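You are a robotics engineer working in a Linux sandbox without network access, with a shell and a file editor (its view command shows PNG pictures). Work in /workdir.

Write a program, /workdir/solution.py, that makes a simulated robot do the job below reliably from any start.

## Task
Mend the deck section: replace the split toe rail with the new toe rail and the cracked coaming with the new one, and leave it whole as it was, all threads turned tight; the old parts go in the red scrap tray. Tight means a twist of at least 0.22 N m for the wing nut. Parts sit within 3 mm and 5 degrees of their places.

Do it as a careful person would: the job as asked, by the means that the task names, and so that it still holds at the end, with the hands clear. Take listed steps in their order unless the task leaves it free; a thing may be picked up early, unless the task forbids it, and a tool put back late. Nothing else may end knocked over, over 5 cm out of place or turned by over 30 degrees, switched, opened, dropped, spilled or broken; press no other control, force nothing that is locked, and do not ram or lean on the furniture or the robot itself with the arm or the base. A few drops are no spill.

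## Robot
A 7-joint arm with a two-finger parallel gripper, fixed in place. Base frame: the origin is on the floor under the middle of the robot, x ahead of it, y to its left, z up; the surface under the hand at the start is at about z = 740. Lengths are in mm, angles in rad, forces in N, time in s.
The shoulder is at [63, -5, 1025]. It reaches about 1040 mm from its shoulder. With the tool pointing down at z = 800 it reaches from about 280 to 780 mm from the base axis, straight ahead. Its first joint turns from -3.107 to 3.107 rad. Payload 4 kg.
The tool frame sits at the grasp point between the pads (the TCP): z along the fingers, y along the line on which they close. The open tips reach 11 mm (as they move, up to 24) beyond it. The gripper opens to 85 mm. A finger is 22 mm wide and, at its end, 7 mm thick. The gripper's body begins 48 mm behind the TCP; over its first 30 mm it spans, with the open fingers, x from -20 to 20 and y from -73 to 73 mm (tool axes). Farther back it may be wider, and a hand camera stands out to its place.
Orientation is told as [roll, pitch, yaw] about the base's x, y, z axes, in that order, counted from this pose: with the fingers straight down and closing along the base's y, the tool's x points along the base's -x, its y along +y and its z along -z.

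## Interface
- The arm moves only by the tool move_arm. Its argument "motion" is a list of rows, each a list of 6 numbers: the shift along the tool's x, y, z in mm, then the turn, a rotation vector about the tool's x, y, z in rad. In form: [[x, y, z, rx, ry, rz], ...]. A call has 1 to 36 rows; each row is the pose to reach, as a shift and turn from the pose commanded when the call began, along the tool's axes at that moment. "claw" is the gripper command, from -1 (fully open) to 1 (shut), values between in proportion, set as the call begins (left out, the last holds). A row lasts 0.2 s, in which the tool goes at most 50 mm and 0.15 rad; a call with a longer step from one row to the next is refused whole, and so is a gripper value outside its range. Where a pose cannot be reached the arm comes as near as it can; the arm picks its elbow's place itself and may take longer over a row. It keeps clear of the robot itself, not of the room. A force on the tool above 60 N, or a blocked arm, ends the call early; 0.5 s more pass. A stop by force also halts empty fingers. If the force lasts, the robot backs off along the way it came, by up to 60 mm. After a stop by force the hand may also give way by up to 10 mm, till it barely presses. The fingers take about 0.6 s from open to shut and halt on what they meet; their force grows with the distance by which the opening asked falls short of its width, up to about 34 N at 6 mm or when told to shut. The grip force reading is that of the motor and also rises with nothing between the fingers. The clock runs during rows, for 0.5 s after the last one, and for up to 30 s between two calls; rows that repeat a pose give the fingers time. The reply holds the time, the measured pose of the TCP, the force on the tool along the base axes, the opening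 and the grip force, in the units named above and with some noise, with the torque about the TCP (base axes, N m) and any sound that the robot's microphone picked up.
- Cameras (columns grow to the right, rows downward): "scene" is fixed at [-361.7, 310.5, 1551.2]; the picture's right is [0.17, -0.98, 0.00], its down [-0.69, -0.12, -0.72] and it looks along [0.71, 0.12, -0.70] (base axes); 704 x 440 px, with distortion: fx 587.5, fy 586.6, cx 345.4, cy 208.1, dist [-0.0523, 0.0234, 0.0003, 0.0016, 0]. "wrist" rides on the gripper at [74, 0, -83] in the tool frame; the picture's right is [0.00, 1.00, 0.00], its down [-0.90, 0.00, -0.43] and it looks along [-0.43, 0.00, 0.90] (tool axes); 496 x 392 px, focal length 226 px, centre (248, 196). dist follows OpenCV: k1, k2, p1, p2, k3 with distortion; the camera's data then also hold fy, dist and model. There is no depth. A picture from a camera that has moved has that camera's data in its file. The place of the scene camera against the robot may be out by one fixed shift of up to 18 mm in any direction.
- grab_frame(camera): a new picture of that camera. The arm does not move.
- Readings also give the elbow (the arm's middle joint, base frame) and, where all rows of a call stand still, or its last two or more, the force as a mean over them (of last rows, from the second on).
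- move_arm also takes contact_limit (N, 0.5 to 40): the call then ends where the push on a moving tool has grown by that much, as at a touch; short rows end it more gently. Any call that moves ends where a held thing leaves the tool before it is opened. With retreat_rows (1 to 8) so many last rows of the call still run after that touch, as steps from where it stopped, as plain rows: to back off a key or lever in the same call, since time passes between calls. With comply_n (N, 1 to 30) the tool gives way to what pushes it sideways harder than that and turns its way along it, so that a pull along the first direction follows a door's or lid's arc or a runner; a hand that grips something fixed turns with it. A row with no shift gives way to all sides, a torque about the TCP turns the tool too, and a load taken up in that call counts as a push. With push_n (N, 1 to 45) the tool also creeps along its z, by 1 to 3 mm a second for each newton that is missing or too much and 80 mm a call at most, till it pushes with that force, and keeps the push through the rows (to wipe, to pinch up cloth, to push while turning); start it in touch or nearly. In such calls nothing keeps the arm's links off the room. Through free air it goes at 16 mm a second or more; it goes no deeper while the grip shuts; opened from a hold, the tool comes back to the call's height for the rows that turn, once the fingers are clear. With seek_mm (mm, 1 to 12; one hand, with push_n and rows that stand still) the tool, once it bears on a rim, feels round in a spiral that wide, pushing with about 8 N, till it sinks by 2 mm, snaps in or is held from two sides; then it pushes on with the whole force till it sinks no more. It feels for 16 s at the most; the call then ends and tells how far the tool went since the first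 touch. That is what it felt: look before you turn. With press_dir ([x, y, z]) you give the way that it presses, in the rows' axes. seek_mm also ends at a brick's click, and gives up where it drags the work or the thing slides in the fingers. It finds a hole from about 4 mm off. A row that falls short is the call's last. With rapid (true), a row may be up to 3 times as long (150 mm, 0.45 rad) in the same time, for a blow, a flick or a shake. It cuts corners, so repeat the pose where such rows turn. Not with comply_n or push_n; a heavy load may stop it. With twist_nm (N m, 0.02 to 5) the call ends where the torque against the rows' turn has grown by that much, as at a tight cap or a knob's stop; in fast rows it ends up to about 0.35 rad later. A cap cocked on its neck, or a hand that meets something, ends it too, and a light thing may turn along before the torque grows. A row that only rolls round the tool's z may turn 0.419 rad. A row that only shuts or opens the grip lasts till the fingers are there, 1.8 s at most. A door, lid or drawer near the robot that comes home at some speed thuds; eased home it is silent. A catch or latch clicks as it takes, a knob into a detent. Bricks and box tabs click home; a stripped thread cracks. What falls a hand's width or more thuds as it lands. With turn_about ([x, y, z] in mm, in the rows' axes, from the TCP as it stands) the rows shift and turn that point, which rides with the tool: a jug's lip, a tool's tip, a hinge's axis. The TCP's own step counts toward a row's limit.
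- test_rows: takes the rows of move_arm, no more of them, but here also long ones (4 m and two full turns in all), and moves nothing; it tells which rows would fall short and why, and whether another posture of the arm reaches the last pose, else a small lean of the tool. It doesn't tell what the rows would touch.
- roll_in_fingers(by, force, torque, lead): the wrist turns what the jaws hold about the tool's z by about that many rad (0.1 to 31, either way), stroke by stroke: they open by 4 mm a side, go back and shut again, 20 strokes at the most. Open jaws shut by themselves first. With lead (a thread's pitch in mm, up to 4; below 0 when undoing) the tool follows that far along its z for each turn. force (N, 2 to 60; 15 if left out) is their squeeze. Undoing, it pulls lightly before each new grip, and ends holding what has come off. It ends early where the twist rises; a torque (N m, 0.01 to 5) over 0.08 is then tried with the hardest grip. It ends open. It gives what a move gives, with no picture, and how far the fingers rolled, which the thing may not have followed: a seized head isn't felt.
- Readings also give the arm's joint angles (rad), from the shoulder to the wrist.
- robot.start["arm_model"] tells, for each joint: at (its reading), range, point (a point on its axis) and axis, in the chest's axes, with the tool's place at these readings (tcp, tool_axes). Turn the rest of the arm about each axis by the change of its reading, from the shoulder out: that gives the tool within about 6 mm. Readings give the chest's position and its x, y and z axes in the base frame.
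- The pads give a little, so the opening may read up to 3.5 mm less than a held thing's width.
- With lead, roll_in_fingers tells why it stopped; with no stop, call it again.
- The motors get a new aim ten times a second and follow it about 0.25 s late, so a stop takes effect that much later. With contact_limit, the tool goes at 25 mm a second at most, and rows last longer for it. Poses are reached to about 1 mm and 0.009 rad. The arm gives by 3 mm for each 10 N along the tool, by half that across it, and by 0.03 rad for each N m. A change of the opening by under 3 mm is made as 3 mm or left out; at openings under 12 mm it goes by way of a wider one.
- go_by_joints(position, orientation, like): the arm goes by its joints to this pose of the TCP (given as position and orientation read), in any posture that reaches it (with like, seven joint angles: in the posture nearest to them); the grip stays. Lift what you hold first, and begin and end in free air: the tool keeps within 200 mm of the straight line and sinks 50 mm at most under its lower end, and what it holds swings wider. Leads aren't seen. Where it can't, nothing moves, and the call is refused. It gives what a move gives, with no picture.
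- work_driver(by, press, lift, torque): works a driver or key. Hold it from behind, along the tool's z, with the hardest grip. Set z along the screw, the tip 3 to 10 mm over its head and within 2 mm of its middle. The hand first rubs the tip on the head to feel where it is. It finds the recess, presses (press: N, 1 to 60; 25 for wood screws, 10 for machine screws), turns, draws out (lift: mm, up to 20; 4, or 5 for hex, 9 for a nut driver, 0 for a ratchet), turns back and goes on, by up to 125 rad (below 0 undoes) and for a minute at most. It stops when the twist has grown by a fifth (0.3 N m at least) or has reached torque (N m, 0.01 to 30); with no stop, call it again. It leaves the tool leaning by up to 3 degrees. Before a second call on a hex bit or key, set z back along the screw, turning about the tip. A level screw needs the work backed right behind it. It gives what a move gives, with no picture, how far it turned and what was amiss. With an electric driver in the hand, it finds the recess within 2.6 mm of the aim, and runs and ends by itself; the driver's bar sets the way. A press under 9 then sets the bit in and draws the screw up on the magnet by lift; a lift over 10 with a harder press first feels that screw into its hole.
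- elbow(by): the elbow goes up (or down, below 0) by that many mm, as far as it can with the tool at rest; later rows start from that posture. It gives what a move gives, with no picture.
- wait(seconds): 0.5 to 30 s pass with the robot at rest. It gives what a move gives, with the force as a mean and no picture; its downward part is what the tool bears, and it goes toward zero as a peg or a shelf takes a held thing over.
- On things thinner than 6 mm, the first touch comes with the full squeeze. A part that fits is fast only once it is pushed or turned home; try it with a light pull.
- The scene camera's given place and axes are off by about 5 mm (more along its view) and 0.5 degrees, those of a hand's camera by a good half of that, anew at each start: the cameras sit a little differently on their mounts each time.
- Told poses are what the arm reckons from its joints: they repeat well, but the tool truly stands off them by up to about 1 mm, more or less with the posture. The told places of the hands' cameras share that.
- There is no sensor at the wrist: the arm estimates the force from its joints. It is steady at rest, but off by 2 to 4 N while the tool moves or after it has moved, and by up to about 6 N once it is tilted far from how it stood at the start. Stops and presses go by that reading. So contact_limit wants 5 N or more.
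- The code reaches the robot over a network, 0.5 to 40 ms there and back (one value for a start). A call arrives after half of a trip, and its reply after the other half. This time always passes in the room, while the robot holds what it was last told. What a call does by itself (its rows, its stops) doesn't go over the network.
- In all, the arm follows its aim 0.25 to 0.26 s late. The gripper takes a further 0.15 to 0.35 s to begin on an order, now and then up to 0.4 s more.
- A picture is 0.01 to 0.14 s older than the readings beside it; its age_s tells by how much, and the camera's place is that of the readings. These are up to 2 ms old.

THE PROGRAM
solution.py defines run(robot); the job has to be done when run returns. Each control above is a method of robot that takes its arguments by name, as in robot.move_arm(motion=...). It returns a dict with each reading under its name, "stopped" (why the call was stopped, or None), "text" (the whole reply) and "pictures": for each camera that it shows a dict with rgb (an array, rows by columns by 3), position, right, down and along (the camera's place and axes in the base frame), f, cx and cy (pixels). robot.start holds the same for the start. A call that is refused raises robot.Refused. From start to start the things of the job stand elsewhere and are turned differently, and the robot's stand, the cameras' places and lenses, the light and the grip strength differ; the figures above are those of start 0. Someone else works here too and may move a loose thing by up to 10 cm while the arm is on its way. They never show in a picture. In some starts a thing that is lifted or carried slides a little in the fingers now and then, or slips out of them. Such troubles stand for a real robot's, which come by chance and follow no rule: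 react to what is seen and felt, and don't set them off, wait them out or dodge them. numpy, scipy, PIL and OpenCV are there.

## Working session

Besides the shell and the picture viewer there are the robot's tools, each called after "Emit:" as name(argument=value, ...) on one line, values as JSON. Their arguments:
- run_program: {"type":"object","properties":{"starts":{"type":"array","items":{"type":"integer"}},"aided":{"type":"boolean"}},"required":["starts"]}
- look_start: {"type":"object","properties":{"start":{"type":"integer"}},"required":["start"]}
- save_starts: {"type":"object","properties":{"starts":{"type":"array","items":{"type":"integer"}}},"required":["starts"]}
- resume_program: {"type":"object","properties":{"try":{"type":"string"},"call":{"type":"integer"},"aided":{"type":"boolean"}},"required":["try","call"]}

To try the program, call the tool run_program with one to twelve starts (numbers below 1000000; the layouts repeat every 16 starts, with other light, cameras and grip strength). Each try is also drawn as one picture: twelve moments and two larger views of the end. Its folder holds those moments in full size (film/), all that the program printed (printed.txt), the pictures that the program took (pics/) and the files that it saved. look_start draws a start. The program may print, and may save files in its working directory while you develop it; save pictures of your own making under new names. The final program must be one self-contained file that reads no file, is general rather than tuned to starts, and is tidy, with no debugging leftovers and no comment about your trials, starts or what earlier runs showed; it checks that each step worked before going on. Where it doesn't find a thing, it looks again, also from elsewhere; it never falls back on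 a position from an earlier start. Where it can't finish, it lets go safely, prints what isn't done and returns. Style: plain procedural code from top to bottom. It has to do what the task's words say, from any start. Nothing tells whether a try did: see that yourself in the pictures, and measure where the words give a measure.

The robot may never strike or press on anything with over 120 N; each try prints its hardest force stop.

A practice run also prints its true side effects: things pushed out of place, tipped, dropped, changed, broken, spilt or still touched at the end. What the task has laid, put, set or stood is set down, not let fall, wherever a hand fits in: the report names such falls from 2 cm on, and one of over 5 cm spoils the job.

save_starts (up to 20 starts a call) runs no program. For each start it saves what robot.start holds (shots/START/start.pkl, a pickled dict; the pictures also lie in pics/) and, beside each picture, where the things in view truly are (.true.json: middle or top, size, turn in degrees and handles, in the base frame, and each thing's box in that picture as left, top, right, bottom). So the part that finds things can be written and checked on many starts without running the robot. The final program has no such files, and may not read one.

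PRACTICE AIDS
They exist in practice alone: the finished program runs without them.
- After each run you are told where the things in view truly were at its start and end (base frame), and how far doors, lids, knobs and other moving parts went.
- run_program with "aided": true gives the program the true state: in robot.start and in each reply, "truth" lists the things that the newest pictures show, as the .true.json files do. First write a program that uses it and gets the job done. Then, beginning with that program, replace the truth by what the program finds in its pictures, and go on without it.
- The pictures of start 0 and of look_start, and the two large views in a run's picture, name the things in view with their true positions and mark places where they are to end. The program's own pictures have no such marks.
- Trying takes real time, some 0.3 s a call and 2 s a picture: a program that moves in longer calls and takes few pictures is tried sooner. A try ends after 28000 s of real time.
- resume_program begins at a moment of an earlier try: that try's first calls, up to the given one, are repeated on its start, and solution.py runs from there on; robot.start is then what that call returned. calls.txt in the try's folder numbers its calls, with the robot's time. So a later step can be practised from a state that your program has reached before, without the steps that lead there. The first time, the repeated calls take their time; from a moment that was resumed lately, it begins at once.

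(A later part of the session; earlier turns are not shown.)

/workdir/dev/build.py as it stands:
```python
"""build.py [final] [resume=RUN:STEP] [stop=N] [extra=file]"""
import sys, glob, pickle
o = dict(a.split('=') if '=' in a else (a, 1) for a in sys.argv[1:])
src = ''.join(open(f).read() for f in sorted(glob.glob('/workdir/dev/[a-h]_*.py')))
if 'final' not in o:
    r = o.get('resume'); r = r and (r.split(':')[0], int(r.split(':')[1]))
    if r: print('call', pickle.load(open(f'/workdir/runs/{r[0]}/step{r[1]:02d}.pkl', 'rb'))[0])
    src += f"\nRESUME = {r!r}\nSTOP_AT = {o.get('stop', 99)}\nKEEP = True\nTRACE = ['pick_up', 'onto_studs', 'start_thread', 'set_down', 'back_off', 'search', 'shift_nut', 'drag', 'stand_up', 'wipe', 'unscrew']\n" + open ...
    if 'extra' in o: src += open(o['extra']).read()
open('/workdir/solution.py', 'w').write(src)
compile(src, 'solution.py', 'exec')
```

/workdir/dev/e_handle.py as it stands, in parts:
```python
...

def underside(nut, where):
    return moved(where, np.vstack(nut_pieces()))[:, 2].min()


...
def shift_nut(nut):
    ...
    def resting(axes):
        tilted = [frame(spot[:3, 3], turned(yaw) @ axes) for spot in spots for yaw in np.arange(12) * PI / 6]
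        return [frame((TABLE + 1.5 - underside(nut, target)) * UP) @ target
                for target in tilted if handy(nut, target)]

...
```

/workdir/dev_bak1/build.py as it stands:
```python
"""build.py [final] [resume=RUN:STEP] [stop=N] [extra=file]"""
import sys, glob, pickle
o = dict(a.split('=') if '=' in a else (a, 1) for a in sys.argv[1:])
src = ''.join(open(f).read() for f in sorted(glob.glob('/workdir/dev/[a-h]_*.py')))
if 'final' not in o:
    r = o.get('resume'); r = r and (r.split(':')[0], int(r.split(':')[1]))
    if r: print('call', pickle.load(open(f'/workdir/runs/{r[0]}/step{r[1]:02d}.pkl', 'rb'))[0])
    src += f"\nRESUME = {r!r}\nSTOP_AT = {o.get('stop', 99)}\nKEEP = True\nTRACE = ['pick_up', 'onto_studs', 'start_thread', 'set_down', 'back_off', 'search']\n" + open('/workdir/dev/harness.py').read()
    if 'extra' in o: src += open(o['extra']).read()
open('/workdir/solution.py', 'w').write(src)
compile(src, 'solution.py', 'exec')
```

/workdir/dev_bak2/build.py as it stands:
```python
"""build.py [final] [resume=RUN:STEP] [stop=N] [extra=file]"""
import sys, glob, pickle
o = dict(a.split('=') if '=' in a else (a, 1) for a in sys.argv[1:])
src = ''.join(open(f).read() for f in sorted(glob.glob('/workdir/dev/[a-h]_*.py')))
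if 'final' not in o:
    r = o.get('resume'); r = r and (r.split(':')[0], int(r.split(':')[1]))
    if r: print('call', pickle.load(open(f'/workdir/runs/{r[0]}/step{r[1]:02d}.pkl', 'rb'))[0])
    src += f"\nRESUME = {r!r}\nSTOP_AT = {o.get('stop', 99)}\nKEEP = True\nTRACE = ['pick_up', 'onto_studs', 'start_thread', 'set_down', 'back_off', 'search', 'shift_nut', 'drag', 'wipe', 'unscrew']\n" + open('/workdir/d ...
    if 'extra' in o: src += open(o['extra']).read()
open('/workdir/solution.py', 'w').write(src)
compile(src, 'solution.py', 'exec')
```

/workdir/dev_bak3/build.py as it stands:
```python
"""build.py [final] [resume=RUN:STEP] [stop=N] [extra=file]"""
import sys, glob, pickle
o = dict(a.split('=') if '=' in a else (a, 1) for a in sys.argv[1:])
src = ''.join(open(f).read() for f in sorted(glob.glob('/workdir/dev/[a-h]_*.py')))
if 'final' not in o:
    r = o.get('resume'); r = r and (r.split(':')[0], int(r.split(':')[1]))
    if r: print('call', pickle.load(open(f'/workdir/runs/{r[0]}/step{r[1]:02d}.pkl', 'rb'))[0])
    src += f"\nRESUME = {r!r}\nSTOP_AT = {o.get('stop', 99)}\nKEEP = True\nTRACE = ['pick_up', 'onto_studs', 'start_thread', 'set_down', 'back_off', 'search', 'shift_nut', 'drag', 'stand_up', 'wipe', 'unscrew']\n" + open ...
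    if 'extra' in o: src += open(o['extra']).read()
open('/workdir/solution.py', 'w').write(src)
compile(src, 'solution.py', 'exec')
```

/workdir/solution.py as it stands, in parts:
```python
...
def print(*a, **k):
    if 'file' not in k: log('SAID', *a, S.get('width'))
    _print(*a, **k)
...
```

```bash
cd /workdir && rm -rf dev_bak4 && cp -r dev dev_bak4 && python dev/build.py final && python - <<'E'
import ast,re,collections
src=open('solution.py').read(); t=ast.parse(src)
names=collections.Counter(n.id for n in ast.walk(t) if isinstance(n,ast.Name) and isinstance(n.ctx,ast.Load))
for n in t.body:
    if isinstance(n,(ast.FunctionDef,ast.ClassDef)) and not names[n.name]: print('unused',n.name)
    if isinstance(n,ast.Assign):
        for x in ast.walk(n.targets[0]):
            if isinstance(x,ast.Name) and not names[x.id]: print('unused',x.id)
    if isinstance(n,ast.FunctionDef):
        st={x.id for x in ast.walk(n) if isinstance(x,ast.Name) and isinstance(x.ctx,ast.Store)}|{a.arg for a in n.args.args}
        ld={x.id for x in ast.walk(n) if isinstance(x,ast.Name) and isinstance(x.ctx,ast.Load)}
        if st-ld-{'_'}: print(n.name,'unused locals',st-ld)
print([i+1 for i,l in enumerate(src.split('\n')) if len(l)>120], src.count('\n'))
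print(collections.Counter(re.findall(r"S\['([a-z ]+)'\]",src)))
E
cat dev/c_vision.py
```

```text
underside unused locals {'nut'}
[] 1892
Counter({'aim': 39, 'held': 17, 'now': 17, 'rested': 12, 'grasp': 11, 'fallen': 11, 'width': 10, 'robot': 7, 'view': 7, 'stopped': 6, 'mount': 5, 'table': 5, 'bare': 5, 'match': 5, 'clutter': 4, 'sway': 4, 'screwed': 4, 'in view': 3, 'doubted': 3, 'opening': 3, 'felt': 3, 'eye': 2, 'table edge': 2, 'table tint': 1, 'joints': 1})


# ---------------------------------------------------------------- seeing

# A tint is the logarithm of red and of blue over green, less that of the table. The tint of each
# thing lies near a line from its dullest to its richest look; the last number tells how near.
COLOURS = {NEW_RAIL: ((0.55, -0.6), (0.75, -1.1), 0.13), NEW_COAMING: ((0.7, -0.42), (1.15, -0.75), 0.13),
           OLD_RAIL: ((0.31, -0.3), (0.35, -0.37), 0.05), OLD_COAMING: ((0.31, -0.3), (0.35, -0.37), 0.05),
           TRACK: ((0.22, -0.16), (0.4, -0.4), 0.08), CAP: ((0.37, -0.46), (0.47, -0.7), 0.07),
           TRAY: ((0.9, -0.29), (1.6, -0.45), 0.11)}
BRASS = np.array([0.65, -1.05])


def make_view(picture, opening):
    """A wrist picture with its camera's frame and its colours counted from those of the table."""
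    rgb = np.asarray(picture['rgb'], np.float32)
    light = np.log(cv2.GaussianBlur(rgb, (0, 0), 0.7) + 4)
    tint = light[..., ::2] - light[..., 1:2]
    blueness = tint[..., 1] - tint[..., 0]
    blue = (blueness > max(0.15, 0.6 * np.percentile(blueness, 97))) & (rgb[..., 2] > 50)
    if blue.mean() > 0.08:
        S['table tint'] = np.median(tint[blue], axis=0)
    tint = tint - S.get('table tint', np.array([-0.21, 0.15], np.float32))
    axes = np.array([picture['right'], picture['down'], picture['along']], float).T
    return dict(image=np.sqrt(cv2.GaussianBlur(rgb, (0, 0), 0.6)), tint=tint.astype(np.float32),
                camera=frame(picture['position'], axes), f=picture['f'], open=past_fingers(rgb.shape[:2], opening),
                centre=np.array([picture['cx'], picture['cy']], float) - 0.5)


def past_fingers(shape, opening):
    """The pixels of a wrist picture that the fingers leave free."""
    rows, columns = np.indices(shape)
    beside = np.abs(columns - shape[1] / 2) > 0.8 * opening - 5
    return ((rows < np.interp(opening, [50, 85], [332, 322]))
            & ~(beside & (rows > np.interp(opening, [30, 85], [210, 222]))))


def snap():
    send([S['aim']])
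    picture = S['robot'].grab_frame(camera='wrist')['pictures']['wrist']
    S['view'] = make_view(picture, S['width'])
    S['eye'] = np.linalg.inv(tool_frame(S['now'])) @ S['view']['camera']
    return S['view']


def camera_of(view, mount=None):
    return nudged(view['camera'], S['mount'] if mount is None else mount)


def project(view, points, mount=None):
    camera = camera_of(view, mount)
    local = (points - camera[:3, 3]) @ camera[:3, :3]
    return view['centre'] + view['f'] * local[..., :2] / np.maximum(local[..., 2:], 1e-3)


def sample(image, pixels):
    """The image at these pixels, and zero outside it."""
    flat = np.clip(pixels, -9, 9999).reshape(-1, 2).astype(np.float32)
    padded = np.resize(flat, (len(flat) // 500 + 1, 500, 2))
    values = cv2.remap(image.astype(np.float32), padded, None, cv2.INTER_LINEAR)
    return values.reshape(-1, *image.shape[2:])[:len(flat)].reshape(pixels.shape[:-1] + image.shape[2:])


def in_picture(view, pixels):
    return sample(view['open'], pixels) > 0.99


def in_sight(view, points, skip=()):
    eye = camera_of(view)[:3, 3]
    return in_picture(view, project(view, points)) & (entry(eye, points - eye, -0.8, skip) > 0.995)


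def tableness(view):
    return np.clip((0.24 - np.linalg.norm(view['tint'], axis=-1)) / 0.1, 0, 1)


def likeness(view, name):
    """For each pixel, from 0 to 1, how well it has the colour of this thing."""
    dull, rich, near = COLOURS[name]
    line, tint = np.subtract(rich, dull), view['tint'] - dull
    off = tint - np.clip(tint @ line / (line @ line), 0, 1)[..., None] * line
    return np.clip(2.5 - 2 * np.linalg.norm(off, axis=-1) / near, 0, 1)


def seen_from_above(views, masks, height, unseen):
    """The masks laid out on the map at this height, as a mean over the views that show each cell."""
    points, total, count = map_points(height), 0.0, 0.0
    for view, mask in zip(views, masks):
        pixels = project(view, points)
        shown = in_picture(view, pixels)
        total, count = total + shown * sample(mask, pixels), count + shown
    return np.where(count > 0, total / np.maximum(count, 1), unseen).astype(np.float32)


def outline_table(views):
    """Marks the table on the map, as the hull of all that shows its blue."""
    blue = seen_from_above(views, [tableness(view) > 0.5 for view in views], TABLE, 0) > 0.3
    cells = np.argwhere(cv2.erode(np.uint8(blue), np.ones((5, 5))))[:, ::-1].astype(np.int32)
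    if len(cells):
        cv2.fillConvexPoly(S['table'], cv2.convexHull(cells), 1)


def likely_places(views, name, height, width, count=3):
    """Level frames at this height where a face of the thing's length and this width has its colour."""
    layer = seen_from_above(views, [likeness(view, name) for view in views], height, 0.3) - 0.3
    length = SIZES[name][0]
    reach = int(np.hypot(length, width) / 2 / MAP_CELL) + 5
    cells = MAP_CELL * lattice(*[np.arange(-reach, reach + 1)] * 2).reshape(2 * reach + 1, -1, 2)
    yaws, scores = np.arange(0, PI, PI / 72), []
    for yaw in yaws:
        beyond = (np.abs(cells @ turned(yaw)[:2, :2]) - [length / 2, width / 2]).max(-1)
        inner, ring = np.clip(0.5 - beyond / MAP_CELL, 0, 1), (beyond > 2) & (beyond < 16)
        scores.append(cv2.filter2D(layer, -1, inner / inner.sum() - 0.6 * ring / ring.sum(),
                                   borderType=cv2.BORDER_CONSTANT))
    best, which, points, places = np.max(scores, 0), np.argmax(scores, 0), map_points(height), []
    best *= S['table']
    while len(places) < count and best.max() > 0.2:
        cell = np.unravel_index(best.argmax(), MAP_SHAPE)
        places.append(frame(points[cell], turned(yaws[which[cell]])))
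        best[np.linalg.norm(points - points[cell], axis=-1) < 90] = 0
    return places


def rectangle(length, width, height, gap):
    """Points round a level rectangle, each with the way that its edge runs."""
    xs, ys = spaced(4 - length / 2, length / 2 - 4, gap), spaced(4 - width / 2, width / 2 - 4, gap / 2)
    return np.vstack([lattice(xs, [-width / 2, width / 2], [height], [1], [0], [0]),
                      lattice([-length / 2, length / 2], ys, [height], [0], [1], [0])])


def outline(name):
    """Points on the edges of a thing, in its own frame, each with the way that its edge runs."""
    length, width, height = SHAPES[name]
    if name == DECK:
        return np.vstack([rectangle(length, width, height / 2, 12), rectangle(341, 60, height / 2, 12)])
    if name == TRAY:
        rim = rectangle(length - 4, width - 4, height / 2 - 1, 12)
        return rim[(np.abs(rim[:, :2]) < [length / 2 - 16, width / 2 - 16]).any(1)]
    round_hole = np.arange(0, 2 * PI, PI / 8)
    cos, sin, flat = np.cos(round_hole), np.sin(round_hole), 0 * round_hole
    edges = [rectangle(length, width, z, 10) for z in (-height / 2, height / 2)]
    edges += [np.c_[x + HOLE_RADIUS * cos, HOLE_RADIUS * sin, flat + z, -sin, cos, flat]
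              for x in (-HOLE_AT, HOLE_AT) for z in (-height / 2, height / 2)]
    edges.append(lattice([-length / 2, length / 2], [-width / 2, width / 2],
                         spaced(4 - height / 2, height / 2 - 4, 8), [0], [0], [1]))
    return np.vstack(edges)[:, [0, 2, 1, 3, 5, 4]] if on_side(name) else np.vstack(edges)


def edges_near(view, points, ways, reach):
    """The sharpest edge across each of these edge points: its pixel, its normal and its sharpness."""
    pixels = project(view, points)
    along = project(view, points + ways) - pixels
    along /= np.linalg.norm(along, axis=1, keepdims=True) + 1e-9
    across = along[:, ::-1] * [1, -1]
    steps = np.arange(-reach - 1, reach + 1.1, 0.5)
    lines = pixels[:, None] + steps[:, None] * across[:, None]
    profile = sum(sample(view['image'], lines + side * along[:, None]) for side in (-1, 0, 1)) / 3
    slope = np.linalg.norm(profile[:, 2:] - profile[:, :-2], axis=-1)
    before, middle, after = slope[:, :-2], slope[:, 1:-1], slope[:, 2:]
    peaks = middle * ((middle >= before) & (middle > after))
    pick = (np.minimum(peaks, 1.5) + 0.1 * peaks) * np.exp(-(steps[2:-2] / reach) ** 2)
    at = np.arange(len(points)), pick.argmax(1)
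    bend = np.minimum(before[at] - 2 * middle[at] + after[at], -1e-6)
    offset = steps[2:-2][at[1]] + 0.5 * np.clip((before[at] - after[at]) / (2 * bend), -0.5, 0.5)
    return pixels + offset[:, None] * across, across, peaks[at]


def fit(views, names, spread, mount_spread=np.zeros(6), reaches=(10, 6, 3, 2)):
    """Moves the things as one until their edges lie on those in the views.

    The spreads tell how far the first thing and the camera's mount may be off along their own axes.
    Returns the share of the edge points in sight that have an edge on them: of those on lengthwise
    edges or of the others, whichever is less; a kind that hardly shows counts as doubtful.
    """
    origin, mount = PLACES[names[0]], S['mount']
    within = {name: np.linalg.inv(origin) @ PLACES[name] for name in names}
    points = np.vstack([moved(within[name], outline(name)[:, :3]) for name in names])
    ways = np.vstack([outline(name)[:, 3:] @ within[name][:3, :3].T for name in names])
    scale, state = np.r_[spread, mount_spread], np.zeros(12)

    def misses(trial):
        where, change = nudged(origin, (trial * scale)[:6]), (trial * scale)[6:]
        return np.concatenate([((project(view, moved(where, own), mount + change) - pixels) * across).sum(1)
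                               for view, own, pixels, across in found])

    for reach in reaches:
        where, found, shown, sharp = PLACES[names[0]], [], [], []
        for view in views:
            visible = in_sight(view, moved(where, points))
            if visible.any():
                pixels, across, sharpness = edges_near(view, moved(where, points[visible]),
                                                       ways[visible] @ where[:3, :3].T, reach)
                clear = sharpness > 0.3
                found.append((view, points[visible][clear], pixels[clear], across[clear]))
                shown += list(np.abs(ways[visible, 0]) > 0.99)
                sharp += list(clear)
        if sum(sharp) < 20:
            return 0.0
        for _ in range(5):
            miss = misses(state)
            slopes = np.stack([(misses(state + 1e-3 * unit) - miss) / 1e-3 if size else 0 * miss
                               for unit, size in zip(np.eye(12), scale)], 1)
            weighted = slopes.T / (1 + (3 * miss / reach) ** 2)
            state -= np.linalg.solve(weighted @ slopes + np.eye(12), weighted @ miss + state)
        S['mount'] = mount + (state * scale)[6:]
        PLACES.update({name: nudged(origin, (state * scale)[:6]) @ within[name] for name in names})
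    lengthwise, hit = np.array(shown), np.array(sharp)
    distance = np.linalg.norm(views[0]['camera'][:3, 3] - origin[:3, 3])
    hit[hit.copy()] = np.abs(misses(state)) < max(1.4, 1.4 * views[0]['f'] / distance)
    return min(hit[group].mean() if group.sum() >= 6 else 0.6 for group in (lengthwise, ~lengthwise))


def has_colour(view, name):
    """Whether what shows of the thing's place has the thing's colour; shade dulls much of a filled tray."""
    points, eye = moved(PLACES[name], skin(name) * [0.97, 0.6, 1]), camera_of(view)[:3, 3]
    points = points[in_sight(view, points) & (entry(eye, points - eye) < entry(eye, points - eye, 0, [name]))]
    least = 0.12 if name == TRAY else 0.4
    return len(points) > 10 and sample(likeness(view, name), project(view, points)).mean() > least


def silhouettes(view, names, margin):
    """The pixels on which these things lie, each grown by the margin."""
    cover = np.zeros(view['open'].shape, np.uint8)
    for name in set(names) & set(PLACES):
        for middle, size in boxes_of(name):
            corners = moved(PLACES[name], middle + lattice(*[(-h, h) for h in np.array(size) / 2 + margin]))
            if (moved(np.linalg.inv(camera_of(view)), corners)[:, 2] > 10).all():
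                cv2.fillConvexPoly(cover, cv2.convexHull(np.rint(project(view, corners)).astype(np.int32)), 1)
    return cover > 0


def box_edges(middle, size):
    """The twelve edges of a box, as pairs of points."""
    corners = middle + lattice(*[(-h, h) for h in np.array(size) / 2])
    return corners[np.array([(i, i + bit) for bit in (4, 2, 1) for i in range(8) if not i & bit])]


def at_height(view, pixels, height):
    """The points at this height that lie on these pixels."""
    camera, local = camera_of(view), (pixels - view['centre']) / view['f']
    ways = np.concatenate([local, np.ones_like(local[..., :1])], -1) @ camera[:3, :3].T
    return camera[:3, 3] + ways * ((height - camera[2, 3]) / np.minimum(ways[..., 2], -0.1))[..., None]


def covered(view, edges, lines, slack):
    """For each of these edges in space and each line in the view, how much of the line lies on the edge."""
    first, last = np.moveaxis(project(view, edges).astype(np.float32), -2, 0)
    length = np.linalg.norm(last - first, axis=-1, keepdims=True) + 1e-6
    along = (last - first) / length
    on, off = ([way @ ends.T - (way * first).sum(-1, keepdims=True) for ends in (lines[:, 0], lines[:, 1])]
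               for way in (along, along[..., ::-1] * np.float32([1, -1])))
    return (np.abs(on[1].clip(0, length) - on[0].clip(0, length))
            * np.maximum(0, 1 - (off[0] ** 2 + off[1] ** 2) / (2 * slack ** 2)))


def strange_lines(view, name, near):
    """The longest straight lines near this point that border on the thing's colour and edge no known thing."""
    found = [cv2.createLineSegmentDetector().detect(np.uint8(15 * view['image'][..., i]))[0] for i in (0, 2)]
    lines = np.float32([line for part in found if part is not None for line in part]).reshape(-1, 2, 2)
    run = lines[:, 1] - lines[:, 0]
    length = np.linalg.norm(run, axis=1)
    points = lines[:, :1] + np.linspace(0.1, 0.9, 7)[:, None] * run[:, None]
    aside = 3 * (run[:, ::-1] * [1, -1] / length[:, None])[:, None]
    colour = np.maximum(*[sample(likeness(view, name), points + side * aside).mean(1) for side in (-1, 1)])
    known = np.vstack([moved(PLACES[other], box_edges(*box))
                       for other in set(PLACES) - {name} for box in boxes_of(other)])
    middles = at_height(view, points[:, 3], TABLE + 30)
    length *= ((colour > 0.5) & in_picture(view, points).all(1) & (on_map(S['clutter'], middles) < TABLE + 50)
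               & (np.linalg.norm((middles - near)[:, :2], axis=1) < 330)
               & (covered(view, known, lines, 3).max(0) < 0.5 * length))
    return lines[[index for index in np.argsort(-length)[:30] if length[index] > 16]]


def guesses_along(view, lines, name, chance, count=12000):
    """Random middles and attitudes for the bar, each with an upper edge on one of these lines."""
    weights = ((lines[:, 1] - lines[:, 0]).astype(float) ** 2).sum(1)
    leaning = chance.random(count) < 0.5
    slope = (leaning * chance.normal(0, 20, count))[:, None] * [-1, 1]
    ends = at_height(view, chance.choice(lines, count, p=weights / weights.sum()),
                     TABLE + chance.triangular(5, 10, 190, (count, 1)) + slope)
    run = ends[:, 1] - ends[:, 0]
    span = np.linalg.norm(run, axis=1)
    roll = chance.integers(2, size=count) * PI / 2 + leaning * chance.normal(0, 0.25, count)
    turns = Rotation.from_euler('xyz', np.c_[roll, -np.arcsin(run[:, 2] / span), heading(run.T)])
    half, rising = np.array(SHAPES[name]) / 2, turns.as_matrix()[:, 2, 1:]
    level = np.abs(rising) < np.abs(rising).max(1, keepdims=True)
    sides = np.where(level, chance.choice([-1, 1], (count, 1)), np.sign(rising))
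    within = np.c_[chance.uniform(-1, 1, count) * np.maximum(half[0] - span / 2, 0), sides * half[1:]]
    return ends.mean(1) - turns.apply(within), turns


def tumbled_places(views, name, near, count=6):
    """Frames in any attitude in which the bar's edges lie on the most lines that nothing else accounts for."""
    seen = [(view, lines) for view in views for lines in [strange_lines(view, name, near)] if len(lines)]
    chance, edges, places = np.random.default_rng(0), box_edges(0, SHAPES[name]), []
    if not seen:
        return places

    def score(middles, turns, slack):
        points = middles[:, None, None] + np.einsum('nij,ekj->neki', turns.as_matrix(), edges)
        return (sum(np.sqrt(covered(view, points, lines, slack).max(1).sum(1)) for view, lines in seen)
                * (points[..., 2].min((1, 2)) > TABLE - 8) * on_map(S['table'], middles))

    middles, turns = zip(*[guesses_along(view, lines, name, chance) for view, lines in seen])
    middles, turns = np.vstack(middles), Rotation.concatenate(turns)
    scores = score(middles, turns, 5)
    while len(places) < count and scores.max() > 0:
        middle, turn = middles[scores.argmax()], turns[int(scores.argmax())]
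        scores[(np.abs(turn.inv().apply(middles - middle)) < [60, 12, 12]).all(1)] = 0
        for size in 0.8 ** np.arange(10):
            trials = np.r_[np.zeros((1, 6)), size * chance.normal(0, [12, 3, 3, 0.2, 0.03, 0.03], (100, 6))]
            shifted, tipped = middle + turn.apply(trials[:, :3]), turn * Rotation.from_rotvec(trials[:, 3:])
            best = int(score(shifted, tipped, 1.5 + 3 * size).argmax())
            middle, turn = shifted[best], tipped[best]
        places.append(frame(middle, turn.as_matrix()))
    return places


def fit_tumbled(views, name, near):
    """Puts the bar, standing, on its side or leaning, where it best fits the views; tells how well that is."""
    fits = [(0, 0, on_side(name), PLACES[name])]
    for place, quarter, level in itertools.product(tumbled_places(views, name, near), (0, 1), (True, False)):
        quarters = round(np.arctan2(place[2, 1], place[2, 2]) / (PI / 2))
        lay(name, (quarters + quarter) % 2)
        PLACES[name] = nudged(place, [0, 0, 0, -quarters * PI / 2, 0, 0])
        if level:
            height = ground(place[None, :3, 3], 0, [name], False)[0] + SIZES[name][2] / 2
            PLACES[name] = frame(np.r_[place[:2, 3], height], turned(heading(place[:, 0])))
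        quality = fit(views, [name], [10, 4, 0, 0, 0, 0.03] if level else [10, 4, 4, 0.1, 0.03, 0.03],
                      reaches=(8, 5, 3, 2)) * any(has_colour(view, name) for view in views)
        fits.append((quality + 0.1 * level, len(fits), on_side(name), PLACES[name]))
    quality, _, sideways, PLACES[name] = max(fits)
    lay(name, sideways)
    return quality


def brassiness(view):
    """For each pixel, from 0 to 1, how far it stands out from its surroundings toward brass."""
    coded = np.clip(128 + 80 * view['tint'], 0, 255).astype(np.uint8)
    around = (np.dstack([cv2.medianBlur(coded[..., i].copy(), 51) for i in (0, 1)]) - 128.0) / 80
    toward = BRASS - around
    share = ((view['tint'] - around) * toward).sum(-1) / np.maximum((toward ** 2).sum(-1), 0.15)
    return np.clip((share - 0.08) / 0.5, 0, 1)


def fit_for_brass(view, nut, more=()):
    """The pixels where brass would be this nut: not those of the other nuts or of wood of that colour."""
    wood = silhouettes(view, [NEW_RAIL, NEW_COAMING, *more], 3) & ~silhouettes(view, [TRACK], -2)
    return view['open'] & ~wood & ~silhouettes(view, set(NUTS) - {nut}, 2)


def brass_spots(views, nut):
    """Upright frames for the nut at the specks of brass on the table or the deck, the clearest first."""
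    specks = []
    for view in views:
        brass = brassiness(view) * fit_for_brass(view, nut, [CAP])
        speck = cv2.GaussianBlur(brass, (0, 0), 4) - cv2.GaussianBlur(brass, (0, 0), 16)
        rows, columns = np.nonzero((speck == cv2.dilate(speck, np.ones((25, 25)))) & (speck > 0.15))
        eye = camera_of(view)[:3, 3]
        ways = at_height(view, np.c_[columns, rows], TABLE + 7) - eye
        far = np.minimum(1, entry(eye, ways, 4, [nut]))
        specks += zip(-speck[rows, columns], map(tuple, eye + far[:, None] * ways))
    spots = []
    for _, spot in sorted(specks):
        spot = np.array(spot)
        if (on_map(S['table'], spot) and on_map(S['clutter'], spot) <= TABLE
                and all(np.linalg.norm(spot[:2] - other[:2, 3]) > 25 for other in spots)):
            spots.append(nut_rests(nut, spot)[0][0])
    return spots


def nut_rests(nut, place):
    """The ways in which the nut can rest at this place: on a stud, or on its foot, its wings or its side."""
    yaws = np.arange(0, PI, PI / 8)
    for other in NUTS:
        if np.linalg.norm(seat(other)[:2, 3] - place[:2]) < 9:
            return [[frame(seat(other)[:3, 3] + THREAD * UP, turned(yaw)) for yaw in yaws]]
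    floor = np.r_[place[:2], ground(place[None], 0, [nut], False)[0]]
    return [[frame(floor + height * UP, turned(yaw) @ spin([roll, 0, 0])) for yaw in yaws]
            for roll, height in ((0, 10.5), (PI, 10.5), (LYING, 7), (-LYING, 7))]


def nut_pieces():
    """The boss, the wings and the mouth of the hole as convex bodies, in the nut's own frame."""
    angles = np.arange(0, 2 * PI, PI / 8)
    rings = [np.c_[radius * np.cos(angles), radius * np.sin(angles), z + 0 * angles]
             for radius, z in ((8.3, -10.5), (7, 1.5), (4.5, 1.5))]
    profile = [(7, -9.5), (14, -6.5), (20.5, 2.5), (20.5, 7.5), (18, 10.5), (14, 9.5), (7, -0.5)]
    wing = np.array([(x, y, z) for x, z in profile for y in (-1.8, 1.8)])
    return [np.vstack(rings[:2]), wing, wing * [-1, 1, 1], rings[2]]


def climb(score, start, spread, rounds=12, tries=30):
    """The frame near this one with the best score, found by ever narrower random trials."""
    def tried(change):
        return frame(start[:3, 3] + change[:3], spin(change[3:]) @ start[:3, :3])

    chance, mean, spread = np.random.default_rng(0), np.zeros(6), np.array(spread, float)
    for _ in range(rounds):
        trials = mean + spread * chance.standard_normal((tries, 6))
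        best = trials[np.argsort([-score(tried(trial)) for trial in trials])[:tries // 5]]
        mean, spread = best.mean(0), 0.4 * spread + 0.6 * best.std(0)
    return tried(mean)


def fit_nut(view, nut):
    """Moves the nut until its shape covers the brass in the view; returns how well they overlap."""
    pieces, place = nut_pieces(), PLACES[nut][:3, 3]
    middle, zoom = project(view, place), 2 * np.linalg.norm(camera_of(view)[:3, 3] - place) / view['f']
    window = middle + (lattice(np.arange(160), np.arange(160))[:, ::-1].reshape(160, 160, 2) - 80) / zoom
    brass, telling = sample(brassiness(view), window), sample(fit_for_brass(view, nut), window)

    def shape_at(where):
        shape = np.zeros((160, 160), np.uint8)
        for piece, mark in zip(pieces, (1, 1, 1, 2)):
            corners = 80 + zoom * (project(view, moved(where, piece)) - middle)
            cv2.fillConvexPoly(shape, cv2.convexHull(np.rint(8 * corners).astype(np.int32)), mark, shift=3)
        return shape

    def gain(where):
        inside = shape_at(where) == 1
        return ((brass[inside] - 0.45) * telling[inside]).sum()

    def overlap(where):
        shape = shape_at(where)
        near = cv2.dilate(np.uint8(shape > 0), np.ones((21, 21))) * (shape == 0)
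        return ((brass * telling)[shape == 1].sum()
                / ((0.25 + 0.75 * telling)[shape == 1].sum() + (brass * telling * near).sum() + 1))

    def alike(where):
        return np.abs(where[2, :3] - PLACES[nut][2, :3]).max() < 0.05

    starts = [max(rests, key=gain) for rests in nut_rests(nut, place)]
    starts += [frame(start[:3, 3], PLACES[nut][:3, :3]) for start in starts if alike(start)]
    best = max((climb(gain, start, [4, 4, 0, 0, 0, 0.25]) for start in starts),
               key=lambda where: overlap(where) + 0.04 * alike(where))
    if overlap(best) < 0.62:
        leaning = climb(gain, best, [3, 3, 0, 0.4, 0.4, 0.3], 20, 50)
        best = leaning if overlap(leaning) > overlap(best) + 0.1 else best
    PLACES[nut] = facing(best, PLACES[nut])
    return overlap(best)


def map_table(views):
    """Maps the bare table, and how high unknown things on it may reach, by where its blue shows."""
    outline_table(views)
    blues = [tableness(view) for view in views]
    bare = seen_from_above(views, [blue > 0.5 for blue in blues], TABLE, 0) > 0.05
    strange = seen_from_above(views, [view['open'] & ~silhouettes(view, PLACES, 6) for view in views], TABLE, 0) > 0.05
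    points = map_points(TABLE)
    behind = moved(np.linalg.inv(PLACES[DECK]), points)[..., 1] > -SIZES[DECK][1] / 2
    solid = cv2.morphologyEx(np.uint8(strange & ~bare & behind), cv2.MORPH_OPEN, np.ones((4, 4))) > 0
    heights = np.full(MAP_SHAPE, TABLE, np.float32)
    for height in np.arange(TABLE + 20, TABLE + 300, 20):
        heights[solid] = height
        for view, blue in zip(views, blues):
            solid[solid] = sample(blue * view['open'], project(view, map_points(height)[solid])) < 0.5
    bare |= ground(points, 16, clutter=False) > TABLE
    S['clutter'] = np.where(bare | behind | (S['table'] > 0), cv2.dilate(heights, np.ones((5, 5))), TABLE - 150)
    S['table edge'] = MAP_CELL * cv2.distanceTransform(np.uint8(bare | behind), cv2.DIST_L2, 5)
    S['bare'] = MAP_CELL * cv2.distanceTransform(np.uint8(bare), cv2.DIST_L2, 5)
```

```bash
cd /workdir && sed -i 's/def underside(nut, where):/def nut_underside(where):/; s/underside(nut, target)/nut_underside(target)/' dev/e_handle.py && grep -n underside dev/[a-h]_*.py && python dev/build.py final && python -c "import solution"
```

```text
dev/b_world.py:60:    """Points on the underside of a thing's box, in its own frame."""
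dev/e_handle.py:28:def nut_underside(where):
dev/e_handle.py:288:        return [frame((TABLE + 1.5 - nut_underside(target)) * UP) @ target
```

Emit:
run_program(starts=[59,60,61,62,63,64,65,66,67,68,69,70], aided=false)

```text
start 59: the program ran to its end; ended at 1526 s after 821 calls; force stops 0; side effects: none; picture: runs/047_start59/film.png
truly, at the start (base frame, mm): new toe rail middle [371.0, 610.0, 759.0], turned 37.0 degrees; sheet track middle [436.0, 366.0, 825.0], turned -45.0 degrees; new coaming middle [221.0, 778.0, 782.0], turned -72.0 degrees; coaming cap middle [514.0, 443.0, 872.0], turned -45.0 degrees; wing nut middle [366.0, 436.0, 840.0], turned -45.0 degrees; wing nut middle [507.0, 295.0, 840.0], turned -45.0 degrees; wing nut middle [443.0, 514.0, 888.0], turned -45.0 degrees; wing nut middle [585.0, 373.0, 888.0], turned -45.0 degrees; split toe rail middle [436.0, 366.0, 801.0], turned -45.0 degrees; cracked coaming middle [514.0, 443.0, 824.0], turned -45.0 degrees; red scrap tray top [725.0, 209.0, 744.0], turned -45.0 degrees
truly, at the end (base frame, mm): new toe rail middle [436.0, 366.0, 801.0], turned -45.0 degrees; sheet track middle [436.0, 366.0, 825.0], turned -45.0 degrees; new coaming middle [513.0, 443.0, 824.0], turned -45.0 degrees; coaming cap middle [514.0, 444.0, 872.0], turned -45.0 degrees; wing nut middle [366.0, 436.0, 840.0], turned 92.0 degrees; wing nut middle [507.0, 295.0, 840.0], turned -90.0 degrees; wing nut middle [443.0, 514.0, 888.0], turned 90.0 degrees; wing nut middle [585.0, 373.0, 888.0], turned 89.0 degrees; split toe rail middle [699.0, 233.0, 763.0], turned -135.0 degrees; cracked coaming middle [751.0, 183.0, 786.0], turned -135.0 degrees; red scrap tray top [725.0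, 209.0, 744.0], turned -45.0 degrees
The deck section is mended.

start 60: the program ran to its end; ended at 1558 s after 870 calls; force stops 0; side effects: none; picture: runs/047_start60/film.png
truly, at the start (base frame, mm): new toe rail middle [373.0, 539.0, 759.0], turned 50.0 degrees; sheet track middle [401.0, 260.0, 825.0], turned -45.0 degrees; new coaming middle [231.0, 674.0, 782.0], turned -174.0 degrees; coaming cap middle [479.0, 337.0, 872.0], turned -45.0 degrees; wing nut middle [330.0, 330.0, 840.0], turned -45.0 degrees; wing nut middle [472.0, 189.0, 840.0], turned -45.0 degrees; wing nut middle [408.0, 408.0, 888.0], turned -45.0 degrees; wing nut middle [549.0, 267.0, 888.0], turned -45.0 degrees; split toe rail middle [401.0, 260.0, 801.0], turned -45.0 degrees; cracked coaming middle [479.0, 337.0, 824.0], turned -45.0 degrees; red scrap tray top [689.0, 103.0, 744.0], turned -45.0 degrees
truly, at the end (base frame, mm): new toe rail middle [401.0, 260.0, 801.0], turned -45.0 degrees; sheet track middle [400.0, 260.0, 825.0], turned -45.0 degrees; new coaming middle [479.0, 337.0, 824.0], turned 135.0 degrees; coaming cap middle [479.0, 338.0, 872.0], turned -45.0 degrees; wing nut middle [330.0, 330.0, 840.0], turned 96.0 degrees; wing nut middle [472.0, 189.0, 840.0], turned -87.0 degrees; wing nut middle [408.0, 408.0, 888.0], turned 86.0 degrees; wing nut middle [549.0, 267.0, 888.0], turned -86.0 degrees; split toe rail middle [664.0, 129.0, 763.0], turned 45.0 degrees; cracked coaming middle [715.0, 78.0, 786.0], turned -135.0 degrees; red scrap tray top [689.0, 103.0, 744.0], turned -45.0 degrees
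Trouble: the new coaming slipped out of the fingers.
Trouble: the wing nut 3 slipped out of the fingers.
The deck section is mended.

start 61: the program ran to its end; ended at 1498 s after 852 calls; force stops 0; side effects: none; picture: runs/047_start61/film.png
truly, at the start (base frame, mm): new toe rail middle [336.0, 603.0, 759.0], turned -136.0 degrees; sheet track middle [401.0, 330.0, 825.0], turned -45.0 degrees; new coaming middle [246.0, 697.0, 782.0], turned 61.0 degrees; coaming cap middle [479.0, 408.0, 872.0], turned -45.0 degrees; wing nut middle [330.0, 401.0, 840.0], turned -45.0 degrees; wing nut middle [472.0, 260.0, 840.0], turned -45.0 degrees; wing nut middle [408.0, 479.0, 888.0], turned -45.0 degrees; wing nut middle [549.0, 337.0, 888.0], turned -45.0 degrees; split toe rail middle [401.0, 330.0, 801.0], turned -45.0 degrees; cracked coaming middle [479.0, 408.0, 824.0], turned -45.0 degrees; red scrap tray top [689.0, 173.0, 744.0], turned -45.0 degrees
truly, at the end (base frame, mm): new toe rail middle [401.0, 330.0, 801.0], turned 135.0 degrees; sheet track middle [400.0, 331.0, 825.0], turned -45.0 degrees; new coaming middle [479.0, 408.0, 824.0], turned 135.0 degrees; coaming cap middle [479.0, 408.0, 872.0], turned -45.0 degrees; wing nut middle [330.0, 401.0, 840.0], turned 92.0 degrees; wing nut middle [472.0, 260.0, 840.0], turned 87.0 degrees; wing nut middle [408.0, 479.0, 896.0], turned 116.0 degrees; wing nut middle [549.0, 337.0, 888.0], turned 95.0 degrees; split toe rail middle [664.0, 199.0, 763.0], turned -135.0 degrees; cracked coaming middle [714.0, 148.0, 786.0], turned -135.0 degrees; red scrap tray top [689.0, 173.0, 744.0], turned -45.0 degrees
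Trouble: the sheet track is not where it seemed to be.
Trouble: the wing nut 4 slipped out of the fingers.
Trouble: the fingers cannot get at the wing nut 4.
Trouble: the fingers cannot get at the wing nut 4.
Trouble: the fingers cannot get at the wing nut 4.
Trouble: the fingers cannot get at the wing nut 4.
Trouble: the fingers cannot get at the wing nut 4.
Trouble: the fingers cannot get at the wing nut 4.
Not done: screw the wing nut 4 on tight.
Not done: see that the split toe rail is in the tray.
Not done: see that the cracked coaming is in the tray.

start 62: the program ran to its end; ended at 1458 s after 811 calls; force stops 0; side effects: none; picture: runs/047_start62/film.png
truly, at the start (base frame, mm): new toe rail middle [368.0, 573.0, 759.0], turned 55.0 degrees; sheet track middle [472.0, 260.0, 825.0], turned -45.0 degrees; new coaming middle [248.0, 620.0, 782.0], turned 41.0 degrees; coaming cap middle [549.0, 337.0, 872.0], turned -45.0 degrees; wing nut middle [401.0, 330.0, 840.0], turned -45.0 degrees; wing nut middle [542.0, 189.0, 840.0], turned -45.0 degrees; wing nut middle [479.0, 408.0, 888.0], turned -45.0 degrees; wing nut middle [620.0, 267.0, 888.0], turned -45.0 degrees; split toe rail middle [472.0, 260.0, 801.0], turned -45.0 degrees; cracked coaming middle [549.0, 337.0, 824.0], turned -45.0 degrees; red scrap tray top [760.0, 103.0, 744.0], turned -45.0 degrees
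truly, at the end (base frame, mm): new toe rail middle [472.0, 259.0, 801.0], turned 135.0 degrees; sheet track middle [472.0, 259.0, 825.0], turned -45.0 degrees; new coaming middle [549.0, 338.0, 824.0], turned -45.0 degrees; coaming cap middle [549.0, 338.0, 872.0], turned -45.0 degrees; wing nut middle [401.0, 330.0, 840.0], turned -87.0 degrees; wing nut middle [542.0, 189.0, 840.0], turned 97.0 degrees; wing nut middle [479.0, 408.0, 888.0], turned -86.0 degrees; wing nut middle [620.0, 267.0, 888.0], turned -82.0 degrees; split toe rail middle [735.0, 129.0, 763.0], turned 45.0 degrees; cracked coaming middle [786.0, 79.0, 786.0], turned 45.0 degrees; red scrap tray top [760.0, 103.0, 744.0], turned -45.0 degrees
The deck section is mended.

start 63: the program ran to its end; ended at 1503 s after 828 calls; force stops 0; side effects: none; picture: runs/047_start63/film.png
truly, at the start (base frame, mm): new toe rail middle [636.0, 208.0, 759.0], turned 2.0 degrees; sheet track middle [567.0, 0.0, 825.0], turned -90.0 degrees; new coaming middle [633.0, 377.0, 782.0], turned -18.0 degrees; coaming cap middle [677.0, 0.0, 872.0], turned -90.0 degrees; wing nut middle [567.0, 100.0, 840.0], turned -90.0 degrees; wing nut middle [567.0, -100.0, 840.0], turned -90.0 degrees; wing nut middle [677.0, 100.0, 888.0], turned -90.0 degrees; wing nut middle [677.0, -100.0, 888.0], turned -90.0 degrees; split toe rail middle [567.0, 0.0, 801.0], turned -90.0 degrees; cracked coaming middle [677.0, 0.0, 824.0], turned -90.0 degrees; red scrap tray top [660.0, -315.0, 744.0], turned -90.0 degrees
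truly, at the end (base frame, mm): new toe rail middle [568.0, 1.0, 801.0], turned -90.0 degrees; sheet track middle [568.0, 1.0, 825.0], turned -90.0 degrees; new coaming middle [677.0, 1.0, 824.0], turned -90.0 degrees; coaming cap middle [677.0, 0.0, 872.0], turned -90.0 degrees; wing nut middle [567.0, 100.0, 840.0], turned 32.0 degrees; wing nut middle [567.0, -100.0, 840.0], turned 49.0 degrees; wing nut middle [677.0, 100.0, 888.0], turned 36.0 degrees; wing nut middle [677.0, -100.0, 888.0], turned 50.0 degrees; split toe rail middle [660.0, -279.0, 763.0], turned -180.0 degrees; cracked coaming middle [660.0, -350.0, 786.0], turned -180.0 degrees
The deck section is mended.

start 64: the program ran to its end; ended at 1474 s after 828 calls; force stops 0; side effects: none; picture: runs/047_start64/film.png
truly, at the start (base frame, mm): new toe rail middle [205.0, 627.0, 759.0], turned 49.0 degrees; sheet track middle [295.0, 366.0, 825.0], turned -45.0 degrees; new coaming middle [156.0, 725.0, 782.0], turned 32.0 degrees; coaming cap middle [373.0, 443.0, 872.0], turned -45.0 degrees; wing nut middle [224.0, 436.0, 840.0], turned -45.0 degrees; wing nut middle [366.0, 295.0, 840.0], turned -45.0 degrees; wing nut middle [302.0, 514.0, 888.0], turned -45.0 degrees; wing nut middle [443.0, 373.0, 888.0], turned -45.0 degrees; split toe rail middle [295.0, 366.0, 801.0], turned -45.0 degrees; cracked coaming middle [373.0, 443.0, 824.0], turned -45.0 degrees; red scrap tray top [583.0, 209.0, 744.0], turned -45.0 degrees
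truly, at the end (base frame, mm): new toe rail middle [295.0, 366.0, 801.0], turned 135.0 degrees; sheet track middle [294.0, 366.0, 825.0], turned -45.0 degrees; new coaming middle [372.0, 444.0, 824.0], turned -45.0 degrees; coaming cap middle [373.0, 443.0, 872.0], turned -45.0 degrees; wing nut middle [224.0, 436.0, 840.0], turned 84.0 degrees; wing nut middle [366.0, 295.0, 840.0], turned 91.0 degrees; wing nut middle [302.0, 514.0, 888.0], turned 92.0 degrees; wing nut middle [443.0, 373.0, 888.0], turned 95.0 degrees; split toe rail middle [558.0, 233.0, 763.0], turned -135.0 degrees; cracked coaming middle [609.0, 183.0, 786.0], turned -135.0 degrees; red scrap tray top [583.0, 209.0, 744.0], turned -45.0 degrees; red scrap tray middle [583.0, 209.0, 757.0], turned -45.0 degrees
Trouble: the sheet track is not where it seemed to be.
The deck section is mended.

start 65: the program ran to its end; ended at 1521 s after 847 calls; force stops 0; side effects: none; picture: runs/047_start65/film.png
truly, at the start (base frame, mm): new toe rail middle [271.0, 483.0, 759.0], turned 47.0 degrees; sheet track middle [401.0, 260.0, 825.0], turned -45.0 degrees; new coaming middle [276.0, 670.0, 782.0], turned 67.0 degrees; coaming cap middle [479.0, 337.0, 872.0], turned -45.0 degrees; wing nut middle [330.0, 330.0, 840.0], turned -45.0 degrees; wing nut middle [472.0, 189.0, 840.0], turned -45.0 degrees; wing nut middle [408.0, 408.0, 888.0], turned -45.0 degrees; wing nut middle [549.0, 267.0, 888.0], turned -45.0 degrees; split toe rail middle [401.0, 260.0, 801.0], turned -45.0 degrees; cracked coaming middle [479.0, 337.0, 824.0], turned -45.0 degrees; red scrap tray top [689.0, 103.0, 744.0], turned -45.0 degrees
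truly, at the end (base frame, mm): new toe rail middle [401.0, 260.0, 801.0], turned -45.0 degrees; sheet track middle [400.0, 260.0, 825.0], turned -45.0 degrees; new coaming middle [479.0, 337.0, 824.0], turned 135.0 degrees; coaming cap middle [478.0, 338.0, 872.0], turned -45.0 degrees; wing nut middle [330.0, 330.0, 840.0], turned 89.0 degrees; wing nut middle [472.0, 189.0, 840.0], turned -83.0 degrees; wing nut middle [408.0, 408.0, 888.0], turned 101.0 degrees; wing nut middle [549.0, 267.0, 888.0], turned -83.0 degrees; split toe rail middle [665.0, 128.0, 763.0], turned 45.0 degrees; cracked coaming middle [716.0, 78.0, 786.0], turned -134.0 degrees; red scrap tray top [689.0, 103.0, 744.0], turned -45.0 degrees
Trouble: the wing nut 2 is not where it seemed to be.
The deck section is mended.

start 66: the program ran to its end; ended at 1482 s after 815 calls; force stops 0; side effects: none; picture: runs/047_start66/film.png
truly, at the start (base frame, mm): new toe rail middle [270.0, 567.0, 759.0], turned -160.0 degrees; sheet track middle [401.0, 330.0, 825.0], turned -45.0 degrees; new coaming middle [159.0, 674.0, 782.0], turned 36.0 degrees; coaming cap middle [479.0, 408.0, 872.0], turned -45.0 degrees; wing nut middle [330.0, 401.0, 840.0], turned -45.0 degrees; wing nut middle [472.0, 260.0, 840.0], turned -45.0 degrees; wing nut middle [408.0, 479.0, 888.0], turned -45.0 degrees; wing nut middle [549.0, 337.0, 888.0], turned -45.0 degrees; split toe rail middle [401.0, 330.0, 801.0], turned -45.0 degrees; cracked coaming middle [479.0, 408.0, 824.0], turned -45.0 degrees; red scrap tray top [689.0, 173.0, 744.0], turned -45.0 degrees
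truly, at the end (base frame, mm): new toe rail middle [401.0, 331.0, 801.0], turned 135.0 degrees; sheet track middle [400.0, 331.0, 825.0], turned -45.0 degrees; new coaming middle [478.0, 409.0, 824.0], turned -45.0 degrees; coaming cap middle [478.0, 409.0, 872.0], turned -45.0 degrees; wing nut middle [330.0, 401.0, 840.0], turned 85.0 degrees; wing nut middle [472.0, 260.0, 840.0], turned 87.0 degrees; wing nut middle [408.0, 479.0, 888.0], turned 95.0 degrees; wing nut middle [549.0, 337.0, 888.0], turned 91.0 degrees; split toe rail middle [665.0, 199.0, 763.0], turned -135.0 degrees; cracked coaming middle [716.0, 148.0, 786.0], turned -135.0 degrees; red scrap tray top [689.0, 173.0, 744.0], turned -45.0 degrees
The deck section is mended.

start 67: the program ran to its end; ended at 1512 s after 821 calls; force stops 0; side effects: none; picture: runs/047_start67/film.png
truly, at the start (base frame, mm): new toe rail middle [260.0, 457.0, 759.0], turned 37.0 degrees; sheet track middle [401.0, 260.0, 825.0], turned -45.0 degrees; new coaming middle [136.0, 624.0, 782.0], turned 57.0 degrees; coaming cap middle [479.0, 337.0, 872.0], turned -45.0 degrees; wing nut middle [330.0, 330.0, 840.0], turned -45.0 degrees; wing nut middle [472.0, 189.0, 840.0], turned -45.0 degrees; wing nut middle [408.0, 408.0, 888.0], turned -45.0 degrees; wing nut middle [549.0, 267.0, 888.0], turned -45.0 degrees; split toe rail middle [401.0, 260.0, 801.0], turned -45.0 degrees; cracked coaming middle [479.0, 337.0, 824.0], turned -45.0 degrees; red scrap tray top [689.0, 103.0, 744.0], turned -45.0 degrees
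truly, at the end (base frame, mm): new toe rail middle [400.0, 260.0, 801.0], turned -45.0 degrees; sheet track middle [400.0, 260.0, 825.0], turned -45.0 degrees; new coaming middle [479.0, 337.0, 824.0], turned 135.0 degrees; coaming cap middle [478.0, 338.0, 872.0], turned -45.0 degrees; wing nut middle [330.0, 330.0, 840.0], turned 89.0 degrees; wing nut middle [472.0, 189.0, 840.0], turned -82.0 degrees; wing nut middle [408.0, 408.0, 888.0], turned 93.0 degrees; wing nut middle [549.0, 267.0, 888.0], turned 97.0 degrees; split toe rail middle [664.0, 129.0, 763.0], turned 45.0 degrees; cracked coaming middle [715.0, 78.0, 786.0], turned -135.0 degrees; red scrap tray top [689.0, 103.0, 744.0], turned -45.0 degrees
The deck section is mended.

start 68: the program ran to its end; ended at 1572 s after 850 calls; force stops 0; side effects: none; picture: runs/047_start68/film.png
truly, at the start (base frame, mm): new toe rail middle [181.0, 524.0, 759.0], turned -52.0 degrees; sheet track middle [401.0, 401.0, 825.0], turned -45.0 degrees; new coaming middle [302.0, 805.0, 782.0], turned 89.0 degrees; coaming cap middle [479.0, 479.0, 872.0], turned -45.0 degrees; wing nut middle [330.0, 472.0, 840.0], turned -45.0 degrees; wing nut middle [472.0, 330.0, 840.0], turned -45.0 degrees; wing nut middle [408.0, 549.0, 888.0], turned -45.0 degrees; wing nut middle [549.0, 408.0, 888.0], turned -45.0 degrees; split toe rail middle [401.0, 401.0, 801.0], turned -45.0 degrees; cracked coaming middle [479.0, 479.0, 824.0], turned -45.0 degrees; red scrap tray top [689.0, 244.0, 744.0], turned -45.0 degrees
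truly, at the end (base frame, mm): new toe rail middle [401.0, 400.0, 801.0], turned -45.0 degrees; sheet track middle [400.0, 401.0, 825.0], turned -45.0 degrees; new coaming middle [479.0, 479.0, 824.0], turned 135.0 degrees; coaming cap middle [479.0, 478.0, 872.0], turned -45.0 degrees; wing nut middle [330.0, 472.0, 840.0], turned 88.0 degrees; wing nut middle [472.0, 330.0, 840.0], turned -94.0 degrees; wing nut middle [408.0, 549.0, 888.0], turned 85.0 degrees; wing nut middle [549.0, 408.0, 888.0], turned -89.0 degrees; split toe rail middle [664.0, 270.0, 763.0], turned -135.0 degrees; cracked coaming middle [715.0, 218.0, 786.0], turned -135.0 degrees; red scrap tray top [689.0, 244.0, 744.0], turned -45.0 degrees; red scrap tray middle [689.0, 244.0, 757.0], turned -45.0 degrees
Trouble: the wing nut 2 slipped out of the fingers.
The deck section is mended.

start 69: the program ran to its end; ended at 1477 s after 818 calls; force stops 0; side effects: none; picture: runs/047_start69/film.png
truly, at the start (base frame, mm): new toe rail middle [254.0, 566.0, 759.0], turned 43.0 degrees; sheet track middle [401.0, 330.0, 825.0], turned -45.0 degrees; new coaming middle [195.0, 698.0, 782.0], turned 78.0 degrees; coaming cap middle [479.0, 408.0, 872.0], turned -45.0 degrees; wing nut middle [330.0, 401.0, 840.0], turned -45.0 degrees; wing nut middle [472.0, 260.0, 840.0], turned -45.0 degrees; wing nut middle [408.0, 479.0, 888.0], turned -45.0 degrees; wing nut middle [549.0, 337.0, 888.0], turned -45.0 degrees; split toe rail middle [401.0, 330.0, 801.0], turned -45.0 degrees; cracked coaming middle [479.0, 408.0, 824.0], turned -45.0 degrees; red scrap tray top [689.0, 173.0, 744.0], turned -45.0 degrees
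truly, at the end (base frame, mm): new toe rail middle [401.0, 331.0, 801.0], turned -45.0 degrees; sheet track middle [402.0, 330.0, 825.0], turned -45.0 degrees; new coaming middle [479.0, 408.0, 824.0], turned 135.0 degrees; coaming cap middle [478.0, 409.0, 872.0], turned -45.0 degrees; wing nut middle [330.0, 401.0, 840.0], turned 91.0 degrees; wing nut middle [472.0, 260.0, 840.0], turned 86.0 degrees; wing nut middle [408.0, 479.0, 888.0], turned 93.0 degrees; wing nut middle [549.0, 337.0, 888.0], turned 92.0 degrees; split toe rail middle [663.0, 198.0, 763.0], turned -135.0 degrees; cracked coaming middle [716.0, 148.0, 786.0], turned -135.0 degrees; red scrap tray top [689.0, 173.0, 744.0], turned -45.0 degrees
The deck section is mended.

start 70: the program ran to its end; ended at 1633 s after 916 calls; force stops 0; side effects: none; picture: runs/047_start70/film.png
truly, at the start (base frame, mm): new toe rail middle [247.0, 580.0, 759.0], turned 31.0 degrees; sheet track middle [401.0, 330.0, 825.0], turned -45.0 degrees; new coaming middle [274.0, 756.0, 782.0], turned 50.0 degrees; coaming cap middle [479.0, 408.0, 872.0], turned -45.0 degrees; wing nut middle [330.0, 401.0, 840.0], turned -45.0 degrees; wing nut middle [472.0, 260.0, 840.0], turned -45.0 degrees; wing nut middle [408.0, 479.0, 888.0], turned -45.0 degrees; wing nut middle [549.0, 337.0, 888.0], turned -45.0 degrees; split toe rail middle [401.0, 330.0, 801.0], turned -45.0 degrees; cracked coaming middle [479.0, 408.0, 824.0], turned -45.0 degrees; red scrap tray top [689.0, 173.0, 744.0], turned -45.0 degrees
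truly, at the end (base frame, mm): new toe rail middle [402.0, 330.0, 801.0], turned -45.0 degrees; sheet track middle [400.0, 331.0, 825.0], turned -45.0 degrees; new coaming middle [478.0, 409.0, 824.0], turned 135.0 degrees; coaming cap middle [479.0, 409.0, 872.0], turned -45.0 degrees; wing nut middle [330.0, 401.0, 840.0], turned 79.0 degrees; wing nut middle [472.0, 260.0, 840.0], turned 84.0 degrees; wing nut middle [408.0, 479.0, 888.0], turned 90.0 degrees; wing nut middle [549.0, 337.0, 888.0], turned 93.0 degrees; split toe rail middle [664.0, 198.0, 763.0], turned -135.0 degrees; cracked coaming middle [716.0, 150.0, 786.0], turned -135.0 degrees; red scrap tray top [689.0, 173.0, 744.0], turned -45.0 degrees
Trouble: the wing nut 2 slipped out of the fingers.
Trouble: the wing nut 2 slipped out of the fingers.
The deck section is mended.
```

```bash
cd /workdir && python dev/build.py && tail -45 runs/047_start61/calls.txt | head -5; ls runs/047_start61/pics | tail -5
```

```text
808 1418.9 s move_arm
809 1425.8 s move_arm
810 1426.9 s move_arm
811 1430.4 s move_arm
812 1431.8 s move_arm
902_wrist.png
908_wrist.json
908_wrist.png
913_wrist.json
913_wrist.png
```

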